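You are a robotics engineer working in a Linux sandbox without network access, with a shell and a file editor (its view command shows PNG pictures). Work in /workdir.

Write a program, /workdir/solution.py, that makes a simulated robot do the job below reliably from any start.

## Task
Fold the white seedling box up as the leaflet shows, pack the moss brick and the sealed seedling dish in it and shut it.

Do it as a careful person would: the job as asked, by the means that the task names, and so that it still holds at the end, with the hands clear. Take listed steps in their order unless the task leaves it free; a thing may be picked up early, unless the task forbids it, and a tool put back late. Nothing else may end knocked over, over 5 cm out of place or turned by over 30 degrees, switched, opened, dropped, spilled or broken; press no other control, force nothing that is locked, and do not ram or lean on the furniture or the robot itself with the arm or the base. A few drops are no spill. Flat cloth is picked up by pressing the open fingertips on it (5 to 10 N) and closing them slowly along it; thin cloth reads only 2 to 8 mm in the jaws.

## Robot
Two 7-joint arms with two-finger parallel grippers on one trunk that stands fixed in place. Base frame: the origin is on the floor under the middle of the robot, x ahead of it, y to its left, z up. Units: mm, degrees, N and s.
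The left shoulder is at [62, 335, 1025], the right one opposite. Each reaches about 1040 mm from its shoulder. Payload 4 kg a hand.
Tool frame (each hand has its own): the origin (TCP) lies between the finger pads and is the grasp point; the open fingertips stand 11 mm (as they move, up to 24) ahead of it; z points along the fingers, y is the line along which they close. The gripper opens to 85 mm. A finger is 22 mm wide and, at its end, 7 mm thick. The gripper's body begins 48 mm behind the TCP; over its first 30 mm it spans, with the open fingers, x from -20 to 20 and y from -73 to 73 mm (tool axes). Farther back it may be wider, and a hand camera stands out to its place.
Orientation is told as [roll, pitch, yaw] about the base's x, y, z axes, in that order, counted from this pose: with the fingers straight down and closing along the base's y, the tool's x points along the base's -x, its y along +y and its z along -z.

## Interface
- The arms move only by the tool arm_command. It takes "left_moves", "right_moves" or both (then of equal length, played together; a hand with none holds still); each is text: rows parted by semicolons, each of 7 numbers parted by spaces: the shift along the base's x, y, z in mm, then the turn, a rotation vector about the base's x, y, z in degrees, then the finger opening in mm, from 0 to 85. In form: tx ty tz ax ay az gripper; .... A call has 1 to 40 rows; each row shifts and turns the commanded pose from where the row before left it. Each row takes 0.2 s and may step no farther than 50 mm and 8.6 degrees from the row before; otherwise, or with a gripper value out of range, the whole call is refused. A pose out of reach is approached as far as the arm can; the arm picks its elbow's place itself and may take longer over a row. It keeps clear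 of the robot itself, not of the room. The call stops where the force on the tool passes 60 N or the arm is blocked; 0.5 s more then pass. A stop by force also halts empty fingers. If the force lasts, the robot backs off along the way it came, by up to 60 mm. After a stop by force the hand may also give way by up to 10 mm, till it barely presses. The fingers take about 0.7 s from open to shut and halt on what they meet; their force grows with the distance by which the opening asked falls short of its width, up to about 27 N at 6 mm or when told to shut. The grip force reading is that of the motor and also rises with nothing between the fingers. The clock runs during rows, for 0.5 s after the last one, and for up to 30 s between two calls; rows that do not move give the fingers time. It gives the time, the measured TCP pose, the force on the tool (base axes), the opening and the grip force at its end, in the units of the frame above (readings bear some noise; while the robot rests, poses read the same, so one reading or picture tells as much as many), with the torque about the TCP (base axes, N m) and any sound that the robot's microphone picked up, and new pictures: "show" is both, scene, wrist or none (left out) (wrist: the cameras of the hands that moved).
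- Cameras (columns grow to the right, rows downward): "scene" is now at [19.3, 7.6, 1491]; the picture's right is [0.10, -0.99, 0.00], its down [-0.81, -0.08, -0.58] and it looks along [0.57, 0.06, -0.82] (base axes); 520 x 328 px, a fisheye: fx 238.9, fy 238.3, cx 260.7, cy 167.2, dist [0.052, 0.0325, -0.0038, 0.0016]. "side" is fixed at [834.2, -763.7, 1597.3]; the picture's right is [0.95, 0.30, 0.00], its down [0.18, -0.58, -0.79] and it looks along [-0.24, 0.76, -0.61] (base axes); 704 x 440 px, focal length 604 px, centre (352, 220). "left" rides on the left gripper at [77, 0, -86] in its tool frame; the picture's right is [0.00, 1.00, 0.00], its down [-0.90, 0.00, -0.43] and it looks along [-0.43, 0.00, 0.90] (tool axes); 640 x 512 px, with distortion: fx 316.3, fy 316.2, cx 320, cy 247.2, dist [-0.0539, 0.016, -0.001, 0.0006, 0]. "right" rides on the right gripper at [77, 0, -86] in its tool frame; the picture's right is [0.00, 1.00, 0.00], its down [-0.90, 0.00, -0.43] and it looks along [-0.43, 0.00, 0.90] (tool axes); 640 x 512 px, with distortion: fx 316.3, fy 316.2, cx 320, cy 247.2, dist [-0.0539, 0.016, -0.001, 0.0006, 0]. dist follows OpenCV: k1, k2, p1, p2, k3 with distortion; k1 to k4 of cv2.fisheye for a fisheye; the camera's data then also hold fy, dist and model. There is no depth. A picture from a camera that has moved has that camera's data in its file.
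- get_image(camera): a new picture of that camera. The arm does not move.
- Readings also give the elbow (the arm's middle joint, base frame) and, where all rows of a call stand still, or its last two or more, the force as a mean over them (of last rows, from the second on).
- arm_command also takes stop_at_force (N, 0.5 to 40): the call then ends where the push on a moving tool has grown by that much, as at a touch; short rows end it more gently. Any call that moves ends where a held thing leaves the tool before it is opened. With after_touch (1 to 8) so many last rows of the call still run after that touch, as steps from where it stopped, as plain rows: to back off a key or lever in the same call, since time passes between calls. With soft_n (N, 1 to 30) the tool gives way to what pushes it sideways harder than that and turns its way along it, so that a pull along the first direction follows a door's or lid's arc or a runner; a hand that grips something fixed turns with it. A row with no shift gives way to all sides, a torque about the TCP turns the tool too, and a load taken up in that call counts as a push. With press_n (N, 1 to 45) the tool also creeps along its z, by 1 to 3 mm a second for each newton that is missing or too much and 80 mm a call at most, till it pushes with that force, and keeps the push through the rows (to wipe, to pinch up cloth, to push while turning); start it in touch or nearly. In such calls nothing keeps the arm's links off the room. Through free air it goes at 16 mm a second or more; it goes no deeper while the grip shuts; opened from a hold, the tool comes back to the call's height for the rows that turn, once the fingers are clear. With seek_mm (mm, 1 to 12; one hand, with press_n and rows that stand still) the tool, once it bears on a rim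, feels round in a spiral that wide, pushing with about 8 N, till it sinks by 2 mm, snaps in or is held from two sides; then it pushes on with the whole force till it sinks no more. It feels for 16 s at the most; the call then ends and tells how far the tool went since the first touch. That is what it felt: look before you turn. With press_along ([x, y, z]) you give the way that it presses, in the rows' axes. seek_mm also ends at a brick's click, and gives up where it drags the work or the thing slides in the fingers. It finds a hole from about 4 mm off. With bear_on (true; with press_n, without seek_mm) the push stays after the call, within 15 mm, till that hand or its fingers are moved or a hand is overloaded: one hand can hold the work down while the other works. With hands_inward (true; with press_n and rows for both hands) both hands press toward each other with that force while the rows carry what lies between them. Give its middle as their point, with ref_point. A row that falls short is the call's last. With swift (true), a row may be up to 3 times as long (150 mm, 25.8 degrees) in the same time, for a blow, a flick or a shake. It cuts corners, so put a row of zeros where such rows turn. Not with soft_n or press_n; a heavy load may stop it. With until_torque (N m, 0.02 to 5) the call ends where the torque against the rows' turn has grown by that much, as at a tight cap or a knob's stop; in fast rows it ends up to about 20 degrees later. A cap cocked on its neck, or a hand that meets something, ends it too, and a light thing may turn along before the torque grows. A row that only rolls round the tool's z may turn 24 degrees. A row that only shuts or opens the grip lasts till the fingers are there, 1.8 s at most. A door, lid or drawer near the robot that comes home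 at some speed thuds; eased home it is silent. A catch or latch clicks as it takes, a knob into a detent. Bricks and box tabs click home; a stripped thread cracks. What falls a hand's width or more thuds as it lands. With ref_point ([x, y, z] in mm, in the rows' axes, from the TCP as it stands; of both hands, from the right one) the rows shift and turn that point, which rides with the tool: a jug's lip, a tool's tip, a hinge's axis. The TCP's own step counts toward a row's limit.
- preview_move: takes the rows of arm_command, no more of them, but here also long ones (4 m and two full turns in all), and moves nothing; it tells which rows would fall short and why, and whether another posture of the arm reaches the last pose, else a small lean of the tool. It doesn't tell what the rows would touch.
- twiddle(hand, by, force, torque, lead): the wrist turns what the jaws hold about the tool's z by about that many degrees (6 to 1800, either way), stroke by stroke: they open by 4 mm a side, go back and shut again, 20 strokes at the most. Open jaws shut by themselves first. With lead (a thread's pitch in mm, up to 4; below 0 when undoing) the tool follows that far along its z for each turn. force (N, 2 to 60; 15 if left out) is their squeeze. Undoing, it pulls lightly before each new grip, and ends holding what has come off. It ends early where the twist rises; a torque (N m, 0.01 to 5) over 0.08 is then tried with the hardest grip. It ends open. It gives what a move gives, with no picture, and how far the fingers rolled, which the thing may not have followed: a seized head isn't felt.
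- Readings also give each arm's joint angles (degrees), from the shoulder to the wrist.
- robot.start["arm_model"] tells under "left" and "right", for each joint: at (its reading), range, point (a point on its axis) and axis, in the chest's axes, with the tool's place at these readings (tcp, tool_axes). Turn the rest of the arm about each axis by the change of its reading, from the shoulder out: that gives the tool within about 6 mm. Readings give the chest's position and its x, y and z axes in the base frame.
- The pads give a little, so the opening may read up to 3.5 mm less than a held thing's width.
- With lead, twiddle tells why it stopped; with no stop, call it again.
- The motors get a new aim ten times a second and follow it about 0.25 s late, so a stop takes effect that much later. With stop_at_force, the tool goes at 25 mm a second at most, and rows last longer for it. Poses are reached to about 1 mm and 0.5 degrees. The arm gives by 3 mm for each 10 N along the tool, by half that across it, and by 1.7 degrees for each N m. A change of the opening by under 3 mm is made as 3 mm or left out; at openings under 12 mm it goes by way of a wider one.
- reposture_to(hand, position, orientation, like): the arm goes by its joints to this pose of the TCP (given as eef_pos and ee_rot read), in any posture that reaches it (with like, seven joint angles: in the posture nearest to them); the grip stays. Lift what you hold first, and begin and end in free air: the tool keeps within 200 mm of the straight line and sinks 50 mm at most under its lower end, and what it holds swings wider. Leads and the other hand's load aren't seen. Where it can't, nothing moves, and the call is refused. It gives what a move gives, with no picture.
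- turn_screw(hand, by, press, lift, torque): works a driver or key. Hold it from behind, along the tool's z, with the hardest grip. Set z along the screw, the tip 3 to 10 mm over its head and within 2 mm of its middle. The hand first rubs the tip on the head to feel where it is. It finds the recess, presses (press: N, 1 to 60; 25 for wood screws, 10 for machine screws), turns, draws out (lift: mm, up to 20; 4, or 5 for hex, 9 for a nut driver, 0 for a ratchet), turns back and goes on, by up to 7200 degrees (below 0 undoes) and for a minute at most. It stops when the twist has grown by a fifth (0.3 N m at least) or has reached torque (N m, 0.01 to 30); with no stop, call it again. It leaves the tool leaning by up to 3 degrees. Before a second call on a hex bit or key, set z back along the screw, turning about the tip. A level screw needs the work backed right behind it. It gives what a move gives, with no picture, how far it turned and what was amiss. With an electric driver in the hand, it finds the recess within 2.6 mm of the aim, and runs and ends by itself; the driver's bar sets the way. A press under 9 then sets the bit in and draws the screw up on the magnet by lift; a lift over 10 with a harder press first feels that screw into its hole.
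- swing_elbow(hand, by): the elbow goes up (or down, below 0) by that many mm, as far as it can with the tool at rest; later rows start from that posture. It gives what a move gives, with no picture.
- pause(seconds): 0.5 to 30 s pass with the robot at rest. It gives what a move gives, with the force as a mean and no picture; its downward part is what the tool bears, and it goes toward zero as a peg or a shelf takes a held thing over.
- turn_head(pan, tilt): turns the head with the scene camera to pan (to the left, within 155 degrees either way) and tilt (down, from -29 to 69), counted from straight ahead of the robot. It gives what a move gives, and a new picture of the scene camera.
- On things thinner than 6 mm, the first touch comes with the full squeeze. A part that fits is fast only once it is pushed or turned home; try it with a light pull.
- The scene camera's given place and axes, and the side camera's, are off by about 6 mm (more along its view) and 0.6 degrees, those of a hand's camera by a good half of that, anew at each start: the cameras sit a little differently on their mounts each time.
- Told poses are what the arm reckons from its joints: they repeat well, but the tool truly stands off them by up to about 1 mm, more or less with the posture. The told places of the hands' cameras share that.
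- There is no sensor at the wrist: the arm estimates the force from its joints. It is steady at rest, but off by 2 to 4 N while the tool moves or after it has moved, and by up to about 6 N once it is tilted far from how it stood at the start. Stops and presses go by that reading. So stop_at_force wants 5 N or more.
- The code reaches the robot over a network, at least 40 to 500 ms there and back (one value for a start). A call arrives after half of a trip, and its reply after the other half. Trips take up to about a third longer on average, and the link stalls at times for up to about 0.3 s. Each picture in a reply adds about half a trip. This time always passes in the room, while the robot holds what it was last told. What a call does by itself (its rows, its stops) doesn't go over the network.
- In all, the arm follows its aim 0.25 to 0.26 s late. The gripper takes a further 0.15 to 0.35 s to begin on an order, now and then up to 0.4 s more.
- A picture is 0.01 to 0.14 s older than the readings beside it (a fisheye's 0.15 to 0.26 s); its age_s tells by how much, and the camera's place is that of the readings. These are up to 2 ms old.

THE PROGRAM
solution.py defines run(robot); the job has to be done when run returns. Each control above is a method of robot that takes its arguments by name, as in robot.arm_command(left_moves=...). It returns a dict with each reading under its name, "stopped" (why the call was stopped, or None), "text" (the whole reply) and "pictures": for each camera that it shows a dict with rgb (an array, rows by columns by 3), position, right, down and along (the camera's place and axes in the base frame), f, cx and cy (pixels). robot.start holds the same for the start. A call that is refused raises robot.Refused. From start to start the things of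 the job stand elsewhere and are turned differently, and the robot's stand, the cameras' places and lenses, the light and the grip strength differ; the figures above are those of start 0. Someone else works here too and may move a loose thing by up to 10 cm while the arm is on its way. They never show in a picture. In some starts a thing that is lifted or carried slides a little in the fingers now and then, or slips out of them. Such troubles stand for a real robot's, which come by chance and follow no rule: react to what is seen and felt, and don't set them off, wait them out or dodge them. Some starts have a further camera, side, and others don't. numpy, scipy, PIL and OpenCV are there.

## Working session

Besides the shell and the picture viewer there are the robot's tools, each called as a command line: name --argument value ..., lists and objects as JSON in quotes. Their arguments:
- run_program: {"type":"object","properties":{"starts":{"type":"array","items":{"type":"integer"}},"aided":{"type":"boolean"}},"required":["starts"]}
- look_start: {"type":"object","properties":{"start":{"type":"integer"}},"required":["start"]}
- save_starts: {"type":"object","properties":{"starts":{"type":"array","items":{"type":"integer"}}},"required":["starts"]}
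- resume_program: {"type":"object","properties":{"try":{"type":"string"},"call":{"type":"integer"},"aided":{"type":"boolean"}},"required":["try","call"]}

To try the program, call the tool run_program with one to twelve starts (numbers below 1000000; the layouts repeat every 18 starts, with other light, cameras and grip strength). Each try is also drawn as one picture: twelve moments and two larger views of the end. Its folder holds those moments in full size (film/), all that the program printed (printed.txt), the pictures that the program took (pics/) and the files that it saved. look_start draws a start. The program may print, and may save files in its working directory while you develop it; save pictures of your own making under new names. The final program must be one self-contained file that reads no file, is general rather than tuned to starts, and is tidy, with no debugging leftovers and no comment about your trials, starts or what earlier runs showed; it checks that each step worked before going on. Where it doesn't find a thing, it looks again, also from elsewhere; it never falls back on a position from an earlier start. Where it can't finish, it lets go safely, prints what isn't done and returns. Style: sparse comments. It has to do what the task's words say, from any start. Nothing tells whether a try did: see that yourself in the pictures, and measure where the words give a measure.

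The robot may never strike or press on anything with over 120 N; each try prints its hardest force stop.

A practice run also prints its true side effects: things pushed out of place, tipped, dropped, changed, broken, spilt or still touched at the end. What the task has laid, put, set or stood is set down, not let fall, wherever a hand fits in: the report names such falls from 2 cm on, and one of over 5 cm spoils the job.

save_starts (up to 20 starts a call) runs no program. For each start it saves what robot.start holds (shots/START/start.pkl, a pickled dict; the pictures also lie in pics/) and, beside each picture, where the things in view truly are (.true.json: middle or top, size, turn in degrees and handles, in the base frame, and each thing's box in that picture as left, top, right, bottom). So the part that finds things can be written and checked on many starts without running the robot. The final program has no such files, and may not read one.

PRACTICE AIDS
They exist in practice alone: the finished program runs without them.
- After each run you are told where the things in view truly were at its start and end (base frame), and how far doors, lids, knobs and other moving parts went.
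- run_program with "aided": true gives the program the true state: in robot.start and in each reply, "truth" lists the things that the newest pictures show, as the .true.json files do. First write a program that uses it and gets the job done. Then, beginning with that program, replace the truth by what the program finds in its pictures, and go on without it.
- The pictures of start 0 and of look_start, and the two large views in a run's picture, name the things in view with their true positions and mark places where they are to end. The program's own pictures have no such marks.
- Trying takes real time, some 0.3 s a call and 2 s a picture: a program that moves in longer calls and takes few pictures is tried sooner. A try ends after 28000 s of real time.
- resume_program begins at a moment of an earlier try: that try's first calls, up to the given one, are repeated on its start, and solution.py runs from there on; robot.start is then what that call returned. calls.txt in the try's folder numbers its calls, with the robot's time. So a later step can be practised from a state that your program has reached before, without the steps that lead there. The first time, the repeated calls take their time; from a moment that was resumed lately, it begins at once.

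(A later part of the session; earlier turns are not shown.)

```bash
cd /workdir && cat src/e_plan.py src/f_zpack.py src/g_job.py src/x_dev.py dev/full.sh dev/res.sh
```

```text
# ---------------------------------------------------------------- where on the table to work

# For each step, the farthest poses of hands a and b: u, v, z, azimuth, lean toward u, lean toward v.
REACH = {
    'sides': [((135, 0, 60, 0, 0, 0), (-35, 0, 7, 180, -22, 0)), ((60, 0, 30, 0, 20, 0), (-35, 0, 90, 180, -22, 0)),
              ((140, -92, 18, 0, 10, 0), (-40, 0, 7, 180, -25, 0)), ((60, 90, 10, 0, 10, 0), (-40, 0, 7, 180, -25, 0))],
    'front': [((0, -150, 0, 90, 0, 0), (0, 5, 90, 90, 0, 30)), ((0, -175, 15, 90, 0, -20), (0, 5, 7, 90, 0, 30)),
              ((0, -60, 60, 90, 0, -20), (0, 5, 7, 90, 0, 30))],
    'roll': [((25, -160, 30, 0, 8, -18), (-20, 25, 90, 90, 0, 26)), ((25, -35, 40, 0, 8, 15), (-20, 25, 7, 90, 0, 26)),
             ((38, -61, 27, 0, 20, 0), (-55, -60, 44, 90, -20, 0))],
    'back': [((0, -80, 30, 90, 0, -20), (0, 103, 90, 90, 0, 36)), ((0, 96, 133, 90, 0, -20), (0, 103, 7, 90, 0, 36))],
    'wings': [((125, 180, 60, 0, 0, 0), (-35, 180, 90, 180, -25, 0)), ((60, 180, 10, 0, 10, 0), (-35, 180, 7, 180, -25, 0))],
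    'flap': [((32, 155, 7, 0, 30, 0), (-18, 275, 60, 90, 0, 0)), ((32, 155, 90, 0, 30, 0), (-18, 230, 20, 90, 0, 12))],
    'shut': [((86, -40, 26, 270, 0, -25), (-45, 220, 130, 90, 0, 6)), ((86, -35, 26, 270, 0, -25), (-45, -20, 120, 90, 0, 6)),
             ((44, -35, 55, 0, 6, -15), (0, 67, 32, 90, 0, 12))],
}
# Steps that are done on both sides, and how far the holding hand may be turned in them.
SWINGS = {'sides': (0, -30, 30, -60, 60), 'wings': (0, -30, 30, -60)}
THINGS_HEIGHT = 110

# The steps of a stage; then, on the +u side, points that need the table, that like it, that need room,
# and points from which the items should be a hand's width away.
Stage = namedtuple('Stage', 'steps props rests sweep aloof', defaults=[()])
BLANK = Stage(('sides',), [(35, 0)], [(135, 0)], [(150, 0)])
TRAY = Stage(('sides', 'front', 'roll'), [(65, -60), (65, 60), (20, -110)], [(135, 0), (0, -155), (60, -110)],
             [(150, 0), (156, 92), (156, -92), (0, -185)])
LID_FOLDS = Stage(('back', 'wings', 'flap'), [(46, 0), (50, 75), (50, 190)], [(122, 180), (0, 268)],
                  [(142, 180), (18, 325), (0, -95)])
CLOSING = Stage(('shut',), [(75, -50), (65, 55)], [(86, -66), (86, 66)], [(118, -45), (50, 100), (85, 150), (60, 210)],
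                [(65, -40), (65, 40), (90, 120), (90, 190), (30, 200)])


def laid_out(places, points):
    """The table positions of points given in the frames of these places."""
    (c, s), (u, v) = cs(places[:, 2:]), np.array(points, float).T
    return np.stack([places[:, :1] + c * u - s * v, places[:, 1:2] + s * u + c * v], -1)


def mirrored(points):
    return [(s * u, v) for u, v in points for s in (-1, 1)]


def way_between(start, goal, count=25):
    """Places on the way, turning about the middle of the blank."""
    first, last = laid_out(np.array([start, goal]), [(0, 54)])[:, 0]
    return np.array([[*laid_out(place[None], [(0, -54)])[0, 0], place[2]]
                     for place in np.linspace([*first, start[2]], [*last, goal[2]], count)])


def carried(pose, places):
    """A pose in the box's frame, at each of these places."""
    turns = Rotation.from_rotvec(np.outer(places[:, 2], Z), degrees=True).as_matrix()
    return turns @ pose.p + places * [1, 1, 0], turns @ pose.R


def handles(box):
    """Poses, in the box's frame, that pinch a raised side."""
    R, t = box.but((0, 0, 0)).frames()
    for side, s in SIDE.items():
        k, angle = NAMES.index(side + ' side'), box.angle[side + ' side']
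        if angle > 45:
            tip = R[k] @ (s * (HALF_U + 26), -10, 0) + t[k] - TABLE * Z
            yield from (Frame((0, 0, 0))(*tip, tool(azimuth, s * (90 - angle) / 2)) for azimuth in (90, 270))


class Planner:
    def __init__(self, arms, eyes):
        self.arms, self.eyes = arms, eyes

    def strain(self, h, p, R):
        """The arm's strain, and how near its camera comes to the other things."""
        camera = p + R @ CAMERA
        room = np.maximum(self.eyes.bench.clearance(camera[:, :2]), camera[:, 2] - TABLE - THINGS_HEIGHT)
        return self.arms.linkage[h].strain(p, R) + excess(-room, -35, 40)

    def effort(self, step, places, side, a, swing=0):
        """How hard this step is for the two arms at each place, with hand `a` on this side."""
        w, worst = Frame((0, 0, 0), side), 0
        for pair in REACH[step]:
            strain, limbs = (swing / 200) ** 2, []
            for h, spec, turn in zip((a, OTHER[a]), pair, (0, swing)):
                p, R = carried(w(*spec[:3], spin(turn) @ tool(*spec[3:])), places)
                wrist, elbow, _, _ = self.arms.linkage[h].posture(p, R)
                strain = strain + self.strain(h, p, R)
                limbs.append(np.concatenate([np.linspace((p + 2 * wrist) / 3, wrist, 2), np.linspace(wrist, elbow, 5)[1:4]]))
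            gap = np.linalg.norm(limbs[0][:, None] - limbs[1], axis=-1).min((0, 1))
            worst = np.maximum(worst, strain + excess(-gap, -150, 35))
        return worst

    def role(self, step):
        """The hand that had better be `a` in this step."""
        return min(SIDE, key=lambda a: self.effort(step, self.eyes.box.place[None], a, a)[0])

    def hands_for(self, step, side):
        """The hand that works on this side, the one that holds, and how far that one is turned."""
        options = [(a, swing) for a in SIDE for swing in SWINGS[step]]
        a, swing = min(options, key=lambda option: self.effort(step, self.eyes.box.place[None], side, *option)[0])
        return a, OTHER[a], spin(swing)

    def outline(self):
        """Points along the low edges of the box, in its own frame."""
        points = self.eyes.box.but((0, 0, 0)).points()
        return points[points[:, 2] < TABLE + 30, :2]

    def crowding(self, places, points):
        xy = laid_out(places, points)
        gap = np.minimum(self.eyes.bench.clearance(xy), item_gap(xy, self.eyes.loose()) + 4)
        return excess(-gap.min(1), -24, 16) + excess(-gap, -5, 3).sum(1)

    def overhang(self, places, points, margin, scale):
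        return excess(-self.eyes.bench.inset(laid_out(places, points)).min(1), -margin, scale)

    def cost(self, stage, places):
        cost = self.overhang(places, mirrored(stage.props), 22, 18)
        cost += np.minimum(self.overhang(places, mirrored(stage.rests), 15, 50), 0.5)
        held = cost < max(6, cost.min() + 1)
        cost[~held] += 1000
        cost[held] += self.crowding(places[held], np.vstack([mirrored(stage.sweep), self.outline()]))
        if stage.aloof:
            cost[held] += excess(-item_gap(laid_out(places[held], mirrored(stage.aloof)), self.eyes.loose()).min(1), -75, 30)
        for step in stage.steps:
            efforts = np.min([[self.effort(step, places[held], a, a, swing) for a in SIDE] for swing in SWINGS.get(step, [0])], 0)
            cost[held] += efforts.max(0) if step in SWINGS else efforts.min(0)
        return cost

    def side_cost(self, places, side):
        """How hard it is to fold up this side of the flat blank."""
        facing = places + [0, 0, 180 * (side == 'left')]
        return (np.min([self.effort('sides', places, side, a, swing) for a in SIDE for swing in SWINGS['sides']], 0)
                + self.overhang(places, mirrored(BLANK.props), 30, 18) + self.crowding(facing, BLANK.sweep)
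                + np.minimum(self.overhang(facing, BLANK.rests, 15, 50), 0.5))

    def nudge(self):
        """The shift that the flat blank needs before a side can be folded, or None."""
        shifts = np.mgrid[-120:121:10, -120:121:10, 0:1].reshape(3, -1).T
        places, length = self.eyes.box.place + shifts, np.linalg.norm(shifts, axis=1)
        cost = np.min([self.side_cost(places, side) for side in SIDE], 0) + self.crowding(places, self.outline())
        best = np.argmin(cost + (length > 0) + length / 200)
        return shifts[best] if length[best] else None

    def stroke(self, way):
        """The strain, hand and pinch with which the box is best drawn along this way."""
        return min(((self.strain(h, *carried(pinch, way)).max(), h, pinch) for pinch in handles(self.eyes.box) for h in SIDE),
                   key=lambda option: option[0])

    def strokes(self, way):
        """The trouble of going this way, in one stroke or in two, and the first stroke."""
        crowding, half = self.crowding(way, self.outline()), len(way) // 2
        trouble = np.max(np.maximum(crowding - crowding[0], 0) + self.overhang(way, [(0, 50)], 50, 20))
        options = []
        for parts in ([way], [way[:half + 1], way[half:]]):
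            strokes = [self.stroke(part) for part in parts]
            options.append((trouble + max(stroke[0] for stroke in strokes) / 2 + 0.15 * len(parts), (*strokes[0][1:], parts[0])))
        return min(options, key=lambda option: option[0])

    def plan(self, stage):
        """The next stroke toward a place that suits this stage; None if the box lies well enough."""
        start = self.eyes.box.place
        grid = np.mgrid[280:620:10, -340:340:10, -140:-30:5].reshape(3, -1).T.astype(float)
        cost = self.cost(stage, grid) + np.hypot(*(grid - start)[:, :2].T) / 600 + np.abs(wrap(grid[:, 2] - start[2])) / 200
        best = (self.cost(stage, start[None])[0] - 0.2, None)
        for k in np.argsort(cost)[:400:8]:
            turn = wrap(grid[k, 2] - start[2])
            for goal in [np.r_[grid[k, :2], start[2] + t] for t in (turn, turn - 360 * np.sign(turn)) if abs(t) < 250]:
                if cost[k] < best[0]:
                    trouble, stroke = self.strokes(way_between(start, goal))
                    best = min(best, (cost[k] + trouble, stroke), key=lambda option: option[0])
        return best[1]


# ---------------------------------------------------------------- packing

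LOW, OVER_WALL = 24, 52  # heights at which an item is carried
DETOURS = [], [(170, 0)], [(220, 60)], [(220, 220), (200, 20)], [(90, 330), (220, 250), (200, 20)], [(150, -130)], [(60, -160)]


class Packer:
    def __init__(self, arms, eyes):
        self.arms, self.eyes = arms, eyes

    @staticmethod
    def grasp(item, xy, azimuth, lean, rise=0):
        """The pose with the ends of the pads on the item, whose foot is `rise` over the table."""
        R = spin(azimuth) @ tool(0, lean)
        pads = np.array([xy[0], xy[1], TABLE + rise + 11 + abs(lean) / 12])
        return Pose(pads - (finger_reach(item.width) - 6) * R[:, 2], R, item.width + 22)

    def slot(self, item):
        return laid_out(self.eyes.box.place[None], [(item.slot, 2)])[0, 0]

    def fits(self, item, spot):
        """Whether the item lies where the lid's wings and flap pass it."""
        rim = np.array([cs(t) for t in range(0, 360, 45)]) * item.width / 2
        if item is BRICK:
            rim = mirrored([(item.length / 2, s * item.width / 2) for s in (-1, 1)])
        box = self.eyes.box
        local = (laid_out(spot[None], rim)[0] - box.place[:2]) @ spin(box.place[2])[:2, :2]
        return np.all(np.abs(local - [0, 2]) < [77, 50])

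    def awkward(self, item, h, pose):
        """The arm's strain, and how near the hand comes to the other things, the other item and the card."""
        spheres = hand_spheres(pose)
        xy, radius = spheres[:, :2], spheres[:, 3]
        low = spheres[:, 2] - radius - TABLE
        others = {other: spot for other, spot in self.eyes.spots.items() if other is not item}
        to_things = np.maximum(self.eyes.bench.clearance(xy) - radius, low - THINGS_HEIGHT)
        to_item = np.maximum(item_gap(xy, others) - radius, low - ITEM_HEIGHT)
        to_card = np.linalg.norm(spheres[:, None, :3] - self.eyes.box.points(), axis=2).min(1) - radius
        return (self.arms.linkage[h].strain(pose.p, pose.R) + excess(-to_things.min(), -6, 20)
                + excess(-min(to_item.min(), to_card.min()), -5, 8))

    def choose(self, item):
        """The hand, its azimuths at the item and in the tray, and its lean."""
        spot, yaw, options = self.eyes.spots[item], self.eyes.box.place[2], []

        def cost(h, xy, azimuth, lean):
            return max(self.awkward(item, h, self.grasp(item, xy, azimuth, lean, rise)) for rise in (0, 45, 90))

        for h in SIDE:
            for lean in (0, 10, -10, 20, -20, 30, -30):
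                placing, there = min((cost(h, self.slot(item), azimuth, lean), azimuth) for azimuth in (yaw, yaw + 180))
                for here in spot[2] + np.arange(0, 360, 180 if item is BRICK else 20):
                    total = placing + cost(h, spot, here, lean) + (lean / 30) ** 2 + abs(wrap(there - here)) / 900
                    options.append((total, h, here, there, lean))
        return min(options)[1:]

    def route(self, item, h, here, there, lean):
        """A low way to the slot, round the lid and the other things."""
        box, start, goal = self.eyes.box, self.eyes.spots[item][:2], self.slot(item)
        rolls = [self.arms.linkage[h].posture(*self.grasp(item, xy, azimuth, lean)[:2])[3]
                 for xy, azimuth in ((start, here), (goal, there))]
        turn = SIDE[h] * (rolls[1] - rolls[0])
        turn += wrap(there - here - turn)
        shares, options = np.linspace(0, 1, 25), []
        for via, s in [(via, s) for via in DETOURS for s in (-1, 1)]:
            corners = np.vstack([start, *[laid_out(box.place[None], [(s * u, v)])[0] for u, v in via], goal])
            lengths = np.r_[0, np.linalg.norm(np.diff(corners, axis=0), axis=1).cumsum()]
            way = np.transpose([np.interp(shares * lengths[-1], lengths, axis) for axis in corners.T])
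            rises = np.clip(OVER_WALL + 55 - box.outside_tray(way), LOW, OVER_WALL)
            for turned_by in np.array([shares, np.minimum(3 * shares, 1), np.maximum(2 * shares - 1, 0)]):
                path = [self.grasp(item, xy, here + turn * share, lean, rise) for xy, share, rise in zip(way, turned_by, rises)]
                cost = np.array([self.awkward(item, h, pose) for pose in path])
                cost += excess(-self.eyes.bench.clearance(way), -45, 20) + excess(-self.eyes.bench.inset(way), 0, 40)
                options.append((cost.max() + (cost.mean() + 0.2) * lengths[-1] / 100, path))
        return min(options, key=lambda option: option[0])[1]

    def take(self, item, h, pose):
        arms, above = self.arms, pose._replace(p=pose.p + 90 * Z)
        arms.free(h, above, pose._replace(p=pose.p + 25 * Z))
        if not arms.move(h, pose, stop_at_force=10):
            arms.grip(h, item.width - 7)
            self.note('grip', h)
            if abs(arms.width(h) - item.width + 1) < 4:
                return
            arms.grip(h, pose.g)
        arms.free(h, above)
        self.eyes.find(item, h)
        raise Trouble('the %s was not between the fingers' % item.name)

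    def carry(self, h, path, **options):
        g = self.arms.aim[h].g
        return self.arms.move(h, *[pose._replace(g=g) for pose in path], step=25, carrying=True, **options)

    def set_down(self, item, h, pose):
        self.carry(h, [pose._replace(p=pose.p - 2 * Z)], stop_at_force=6)
        self.note('down', h)
        self.arms.grip(h, item.width + 12)
        self.arms.free(h, self.arms.shifted(h, 100 * Z))

    def pack(self, item):
        arms, eyes = self.arms, self.eyes
        h, here, there, lean = self.choose(item)
        print('  ', h, here, there, lean)
        arms.park(OTHER[h])
        arms.travel({h: self.grasp(item, eyes.spots[item], here, lean, 90)}, 170)
        arms.mind_elbow(h)
        spot = eyes.find(item, h)
        if item is BRICK:
            here += wrap(spot[2] - here, 180)
        origin = self.grasp(item, spot, here, lean, CARD * (eyes.box.outside_tray(spot[:2]) < 0))
        path = self.route(item, h, here, there, lean)
        self.take(item, h, origin)
        try:
            self.carry(h, path)
            eyes.look([h], {})
        except Trouble:
            if arms.width(h) > item.width - 5:
                nearest = np.argmin([np.linalg.norm(pose.p - arms.aim[h].p) for pose in path])
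                self.carry(h, path[nearest::-1])
                self.set_down(item, h, origin)
            else:
                eyes.spots[item][:2] = arms.tip(h)[:2]
            raise
        there += wrap(eyes.box.place[2] - there, 180)
        self.carry(h, [self.grasp(item, self.slot(item), there, lean, OVER_WALL)] * 2)
        self.note('over', h)
        eyes.spots[item] = np.r_[self.slot(item), there]
        self.set_down(item, h, self.grasp(item, self.slot(item), there, lean))
        if self.fits(item, eyes.find(item, h)):
            eyes.packed.add(item)


# ---------------------------------------------------------------- the job

Step = namedtuple('Step', 'what stage action argument')
ATTEMPTS, SETBACKS = 5, 6


class Job:
    def __init__(self, robot):
        self.arms = Arms(robot)
        self.eyes = Eyes(self.arms)
        self.planner, self.packer = Planner(self.arms, self.eyes), Packer(self.arms, self.eyes)
        self.folder = Folder(self.arms, self.eyes, self.planner)

    def remaining(self):
        """The steps that the box and the items, as last seen, still need."""
        box, angle, folder, role = self.eyes.box, self.eyes.box.angle, self.folder, self.planner.role
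        if not box.locked():
            flat = [h for h in SIDE if angle[h + ' side'] < 80 and angle[h + ' front ear'] + angle[h + ' back ear'] < 30]
            for h in sorted(flat, key=lambda h: self.planner.side_cost(box.place[None], h)[0]):
                yield Step('fold up the %s side' % h, TRAY if any(handles(box)) else BLANK, folder.fold_side, h)
            for h in SIDE:
                if min(angle[h + ' front ear'], angle[h + ' back ear']) < 65:
                    yield Step('fold in the %s ears' % h, TRAY, folder.fold_ears, h)
            if angle['front'] < 18:
                yield Step('raise the front wall', TRAY, folder.raise_front, role('front'))
            yield Step('lock the front wall', TRAY, folder.roll_front, role('roll'))
        on_lid = [Step('fold in the %s wing' % h, LID_FOLDS, folder.fold_wing, h) for h in SIDE if angle[h + ' wing'] < 82]
        if angle['flap'] < 30:
            on_lid.append(Step('fold in the flap', LID_FOLDS, folder.fold_flap, role('flap')))
        if angle['back'] < 22 or on_lid and not box.tipped:
            yield Step('raise the back wall', LID_FOLDS, folder.raise_back, role('back'))
        yield from on_lid
        if box.tipped:
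            yield Step('set the tray down', None, folder.set_tray_down, role('back'))
        for item in (BRICK, DISH):
            if item not in self.eyes.packed:
                yield Step('pack the ' + item.name, CLOSING, self.packer.pack, item)
        if angle['back'] + angle['lid'] < 172:
            yield Step('shut the lid', CLOSING, folder.shut_lid, role('shut'))

    def arrange(self, stage):
        """Move the box to where the arms and the table suit this stage."""
        for _ in range(5):
            if stage is BLANK and (shift := self.planner.nudge()) is not None:
                self.folder.slide(shift)
            elif stage is not BLANK and (stroke := self.planner.plan(stage)):
                self.folder.drag(*stroke)
            else:
                return

    def withdraw(self):
        """Let go, rise straight off the work and park."""
        for h in SIDE:
            self.arms.anchor(h)
            opening = min(85, self.arms.width(h) + 14)
            self.arms.grip(h, opening)
            rises = [self.arms.shifted(h, rise * Z) for rise in (20, max(20, TABLE + 200 - self.arms.aim[h].p[2]))]
            self.arms.free(h, *map(self.arms.linkage[h].within_reach, rises))
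        self.arms.park(*SIDE)

    def work(self, attempts):
        """Do step after step, until all is done or one has been tried too often."""
        arranged = None
        while step := next(self.remaining(), None):
            if step.stage not in (None, arranged):
                arranged = step.stage
                self.arrange(arranged)
                continue
            attempts[step.what] += 1
            if attempts[step.what] > ATTEMPTS:
                return
            self.note(step)
            step.action(step.argument)

    def run(self):
        attempts = Counter()
        for setback in range(SETBACKS):
            try:
                if setback:
                    self.withdraw()
                if self.eyes.bench is None:
                    self.eyes.survey()
                elif setback:
                    self.eyes.relocate()
                self.work(attempts)
                break
            except (Trouble, self.arms.robot.Refused) as trouble:
                print('Setback:', trouble)
        try:
            self.withdraw()
        except (Trouble, self.arms.robot.Refused) as trouble:
            print('The hands are not clear:', trouble)
        left = [step.what for step in self.remaining()]
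        print('Not done: ' + ', '.join(left) if left else 'The box is folded, packed and shut.')

# ---- dev only
import pickle
np.set_printoptions(precision=1, suppress=True, linewidth=200)
TN = {'back wall': 'back', 'front wall': 'front', 'inner wall': 'inner', 'wall top': 'top', 'lid flap': 'flap', 'left lid wing': 'left wing', 'right lid wing': 'right wing'}
def sh(k): return ''.join(x[0] for x in k.split()) if ' ' in k else k[:3].upper()
class Tap:
    """Wraps the robot: keeps truth and logs."""
    def __init__(s, robot):
        s._r, s.start, s.Refused = robot, robot.start, robot.Refused
        s.T, s.was, s.log, s.n, s.fresh = {}, {}, [], 0, set()
        s.take(robot.start); s.aided = 'truth' in robot.start
    def take(s, r):
        for t in r.get('truth') or []:
            k = t['name'].replace('white seedling box', '').strip(); k = TN.get(k, k)
            s.T[k] = t; s.fresh.add(k)
    def __getattr__(s, name):
        f = getattr(s._r, name)
        def call(**kw):
            r = f(**kw); s.n += 1
            s.take(r)
            if r.get('stopped') and 'as much as' not in r['stopped']: print('  STOP', s.n, r['stopped'][:90])
            for l in r['text'].split('\n'):
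                if 'short by' in l or any(x in l.lower() for x in ('sound', 'click', 'thud', 'heard')): print('  !!', s.n, l[:170])
            return r
        return call
    def state(s):
        T = s.T
        ang = {k: t['now'] for k, t in T.items() if 'now' in t}
        b = T['']; yaw = b['yaw']; tipped = b['tilt'] > 12
        if tipped:
            k, d = ('lid', 107.5) if 'lid' in s.fresh else ('back', 66.5)
            c = np.array(T[k]['pivot'], float) - spin(yaw) @ [0, d, 0]
        else: c = b['centre']
        return np.array([c[0], c[1], yaw], float), tipped, ang
    def changes(s):
        pl, tp, ang = s.state()
        out = ' '.join('%s %.0f' % (sh(k), a) for k, a in sorted(ang.items()) if abs(a - s.was.get(k, 0)) > 1.9)
        s.was.update({k: a for k, a in ang.items() if abs(a - s.was.get(k, 0)) > 1.9})
        if np.abs(pl - s.was.get('pl', 0)).max() > 1.1: out = '@%.0f,%.0f,%.0f ' % tuple(pl) + out; s.was['pl'] = pl
        return out
    def wide(s):
        s.fresh = set()
        if getattr(s, 'has_side', True):
            try: return s.get_image(camera='side')
            except Exception: s.has_side = False
        s.get_image(camera='scene')
ITEMN = {BRICK: 'moss brick', DISH: 'sealed seedling dish'}
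def enc(v): return dict(name=v.name, spheres=v.spheres, picture={**v.picture, 'rgb': cv2.imencode('.png', v.picture['rgb'])[1]})
def pack_box(b): return (b.place.copy(), dict(b.angle), b.tipped)
def dump(**rec):
    with open('looks2.pkl', 'ab') as f: pickle.dump(rec, f)
TRUST = [False]
class DevEyes(Eyes):
    """The real eyes, checked against the truth if there is one."""
    def view(s, name):
        if s.robot.n != getattr(s, 'last', -1): s.robot.fresh = set()
        v = super().view(name); s.last = s.robot.n
        return v
    def truth(s, need=()):
        tap = s.robot
        if not tap.aided: return None
        if not tap.fresh >= {''} | set(need): tap.wide()
        pl, tp, ang = tap.state()
        return Box(pl, {k: ang.get(k, s.box.angle[k]) for k in HINGES}, tp)
    def fit(s, views, box, ranges, reach=14):
        err = None
        try: super().fit(views, box, ranges, reach)
        except Trouble as e: err = e
        T = s.truth(ranges)
        dump(kind='fit', clock=s.arms.reply['clock'], n=s.robot.n, views=[enc(v) for v in views], mounts=s.mounts, prior=pack_box(box), ranges=ranges, reach=reach, got=pack_box(s.box), true=T and pack_box(T), fresh=set(s.robot.fresh), err=err and str(err))
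        if T:
            d = shifted_by(T, s.box); bad = {sh(k): (round(s.box.angle[k]), round(T.angle[k])) for k in HINGES if abs(s.box.angle[k] - T.angle[k]) > 7 and k in s.robot.fresh}
            c = s.robot.changes() if VERBOSE[0] or ranges or reach > 14 else ''
            if err or d > 4 or bad or c: print('  ', s.robot.n, c, *(['| ERR', err] if err else []), *(['| off', s.box.place - T.place] if d > 4 else []), *(['|', bad] if bad else []))
            if not TRUST[0]:
                if shifted_by(T, box) > 25 + 2 * (reach - 14) and err and len(ranges) < 10: raise err
                if err or d > 4 or bad: s.box = T
                return
        elif VERBOSE[0]: print('  ', s.robot.n, s.box.place, {sh(k): round(s.box.angle[k]) for k in ranges})
        if err: raise err
    def save(s):
        with open('state.pkl', 'wb') as f: pickle.dump(dict(mounts=s.mounts, bench=s.bench.__dict__, spots={i.name: v for i, v in s.spots.items()}), f)
    def survey(s):
        super().survey()
        T = s.truth(ITEMN.values()); s.save()
        if T: print('survey', s.box.place, s.box.place - T.place, *[s.spots[i][:2] - s.robot.T[k]['centre'][:2] for i, k in ITEMN.items()])
    def search(s, views, item, reach, cell):
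        spot, contrast = super().search(views, item, reach, cell)
        t = s.robot.T.get(ITEMN[item])
        dump(kind='item', n=s.robot.n, views=[enc(v) for v in views], mounts=s.mounts, item=item.name, prior={i.name: v.copy() for i, v in s.spots.items()}, reach=reach, cell=cell, box=pack_box(s.box), true=t, got=spot)
        print('  ', s.robot.n, item.name, spot, '%.2f' % contrast, *(['off', spot[:2] - t['centre'][:2], '%.0f' % wrap(spot[2] - t['yaw'], 180), 'z %.0f' % (t['centre'][2] - TABLE)] if t else []))
        return spot, contrast
VERBOSE = [0]; WATCH = ['front', 'top', 'inner', 'left front ear', 'right front ear', 'left side', 'right side']
def note(self, what, h, edge=MIDDLE):
    if not VERBOSE[0]: return
    w = Frame(self.eyes.box.place); tap = self.arms.robot
    if VERBOSE[0] > 1: tap.wide()
    if VERBOSE[0] > 2:
        for c in SIDE: tap.get_image(camera=c)
        what += ' (' + ' '.join(sh(k) for k in WATCH if k not in tap.fresh) + ')'
    print('  ', tap.n, what, h[0], w.local(self.arms.tip(h, edge)), w.axes.T @ self.arms.force(h), 'g', self.arms.width(h), tap.changes() if VERBOSE[0] > 1 else '')
Folder.note = Packer.note = note
Job.note = lambda s, step: print(s.arms.robot.n, step.action.__name__, step.argument[0] if isinstance(step.argument, str) else '')
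def dev(robot, state=None, park=False):
    tap = Tap(robot); J = Job(tap)
    J.eyes.__class__ = DevEyes
    for h in SIDE:
        if J.arms.aim[h].g < 2: J.arms.aim[h] = J.arms.aim[h]._replace(g=0)
    if state:
        import base64, zlib
        S = pickle.loads(zlib.decompress(base64.b85decode(state)))
        E = J.eyes; E.mounts = S['mounts']; E.bench = Bench.__new__(Bench); E.bench.__dict__.update(S['bench']); E.bench.room = np.float32(E.bench.room)
        past = [b for c, b in S['boxes'] if c <= robot.start['clock'] + 0.01]
        E.box = Box(*(past or [S["boxes"][0][1]])[-1])
        if park: J.withdraw()
        tap.wide(); E.box = E.truth()
        E.spots = {i: np.array([*tap.T[k]['centre'][:2], tap.T[k]['yaw']]) if k in tap.T else S['spots'][i.name] for i, k in ITEMN.items()}
        E.packed = {i for i in E.spots if J.packer.fits(i, E.spots[i])}
        E.save()
    return J
OFFSET = [0, 0, 0]; PAR = dict(end=141, dwell=[])
def away(J): J.arms.robot.turn_head(pan=150, tilt=-20)
#!/bin/bash
cd /workdir; ./mk.sh <<E
def run(robot):
    TRUST[0] = ${1:-False}; J = dev(robot); J.run(); ${2:-pass}
E
#!/bin/bash
# res.sh RUN VERBOSE 'body'
cd /workdir; (python3 dev/st.py $1; cat <<E
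def run(robot):
    J = dev(robot, STATE); VERBOSE[0] = $2; A, E, F, P = J.arms, J.eyes, J.folder, J.packer
    try:
        ${3:-J.work(Counter())}
    except Trouble as e: print(e)
    away(J)
E
) | ./mk.sh
```

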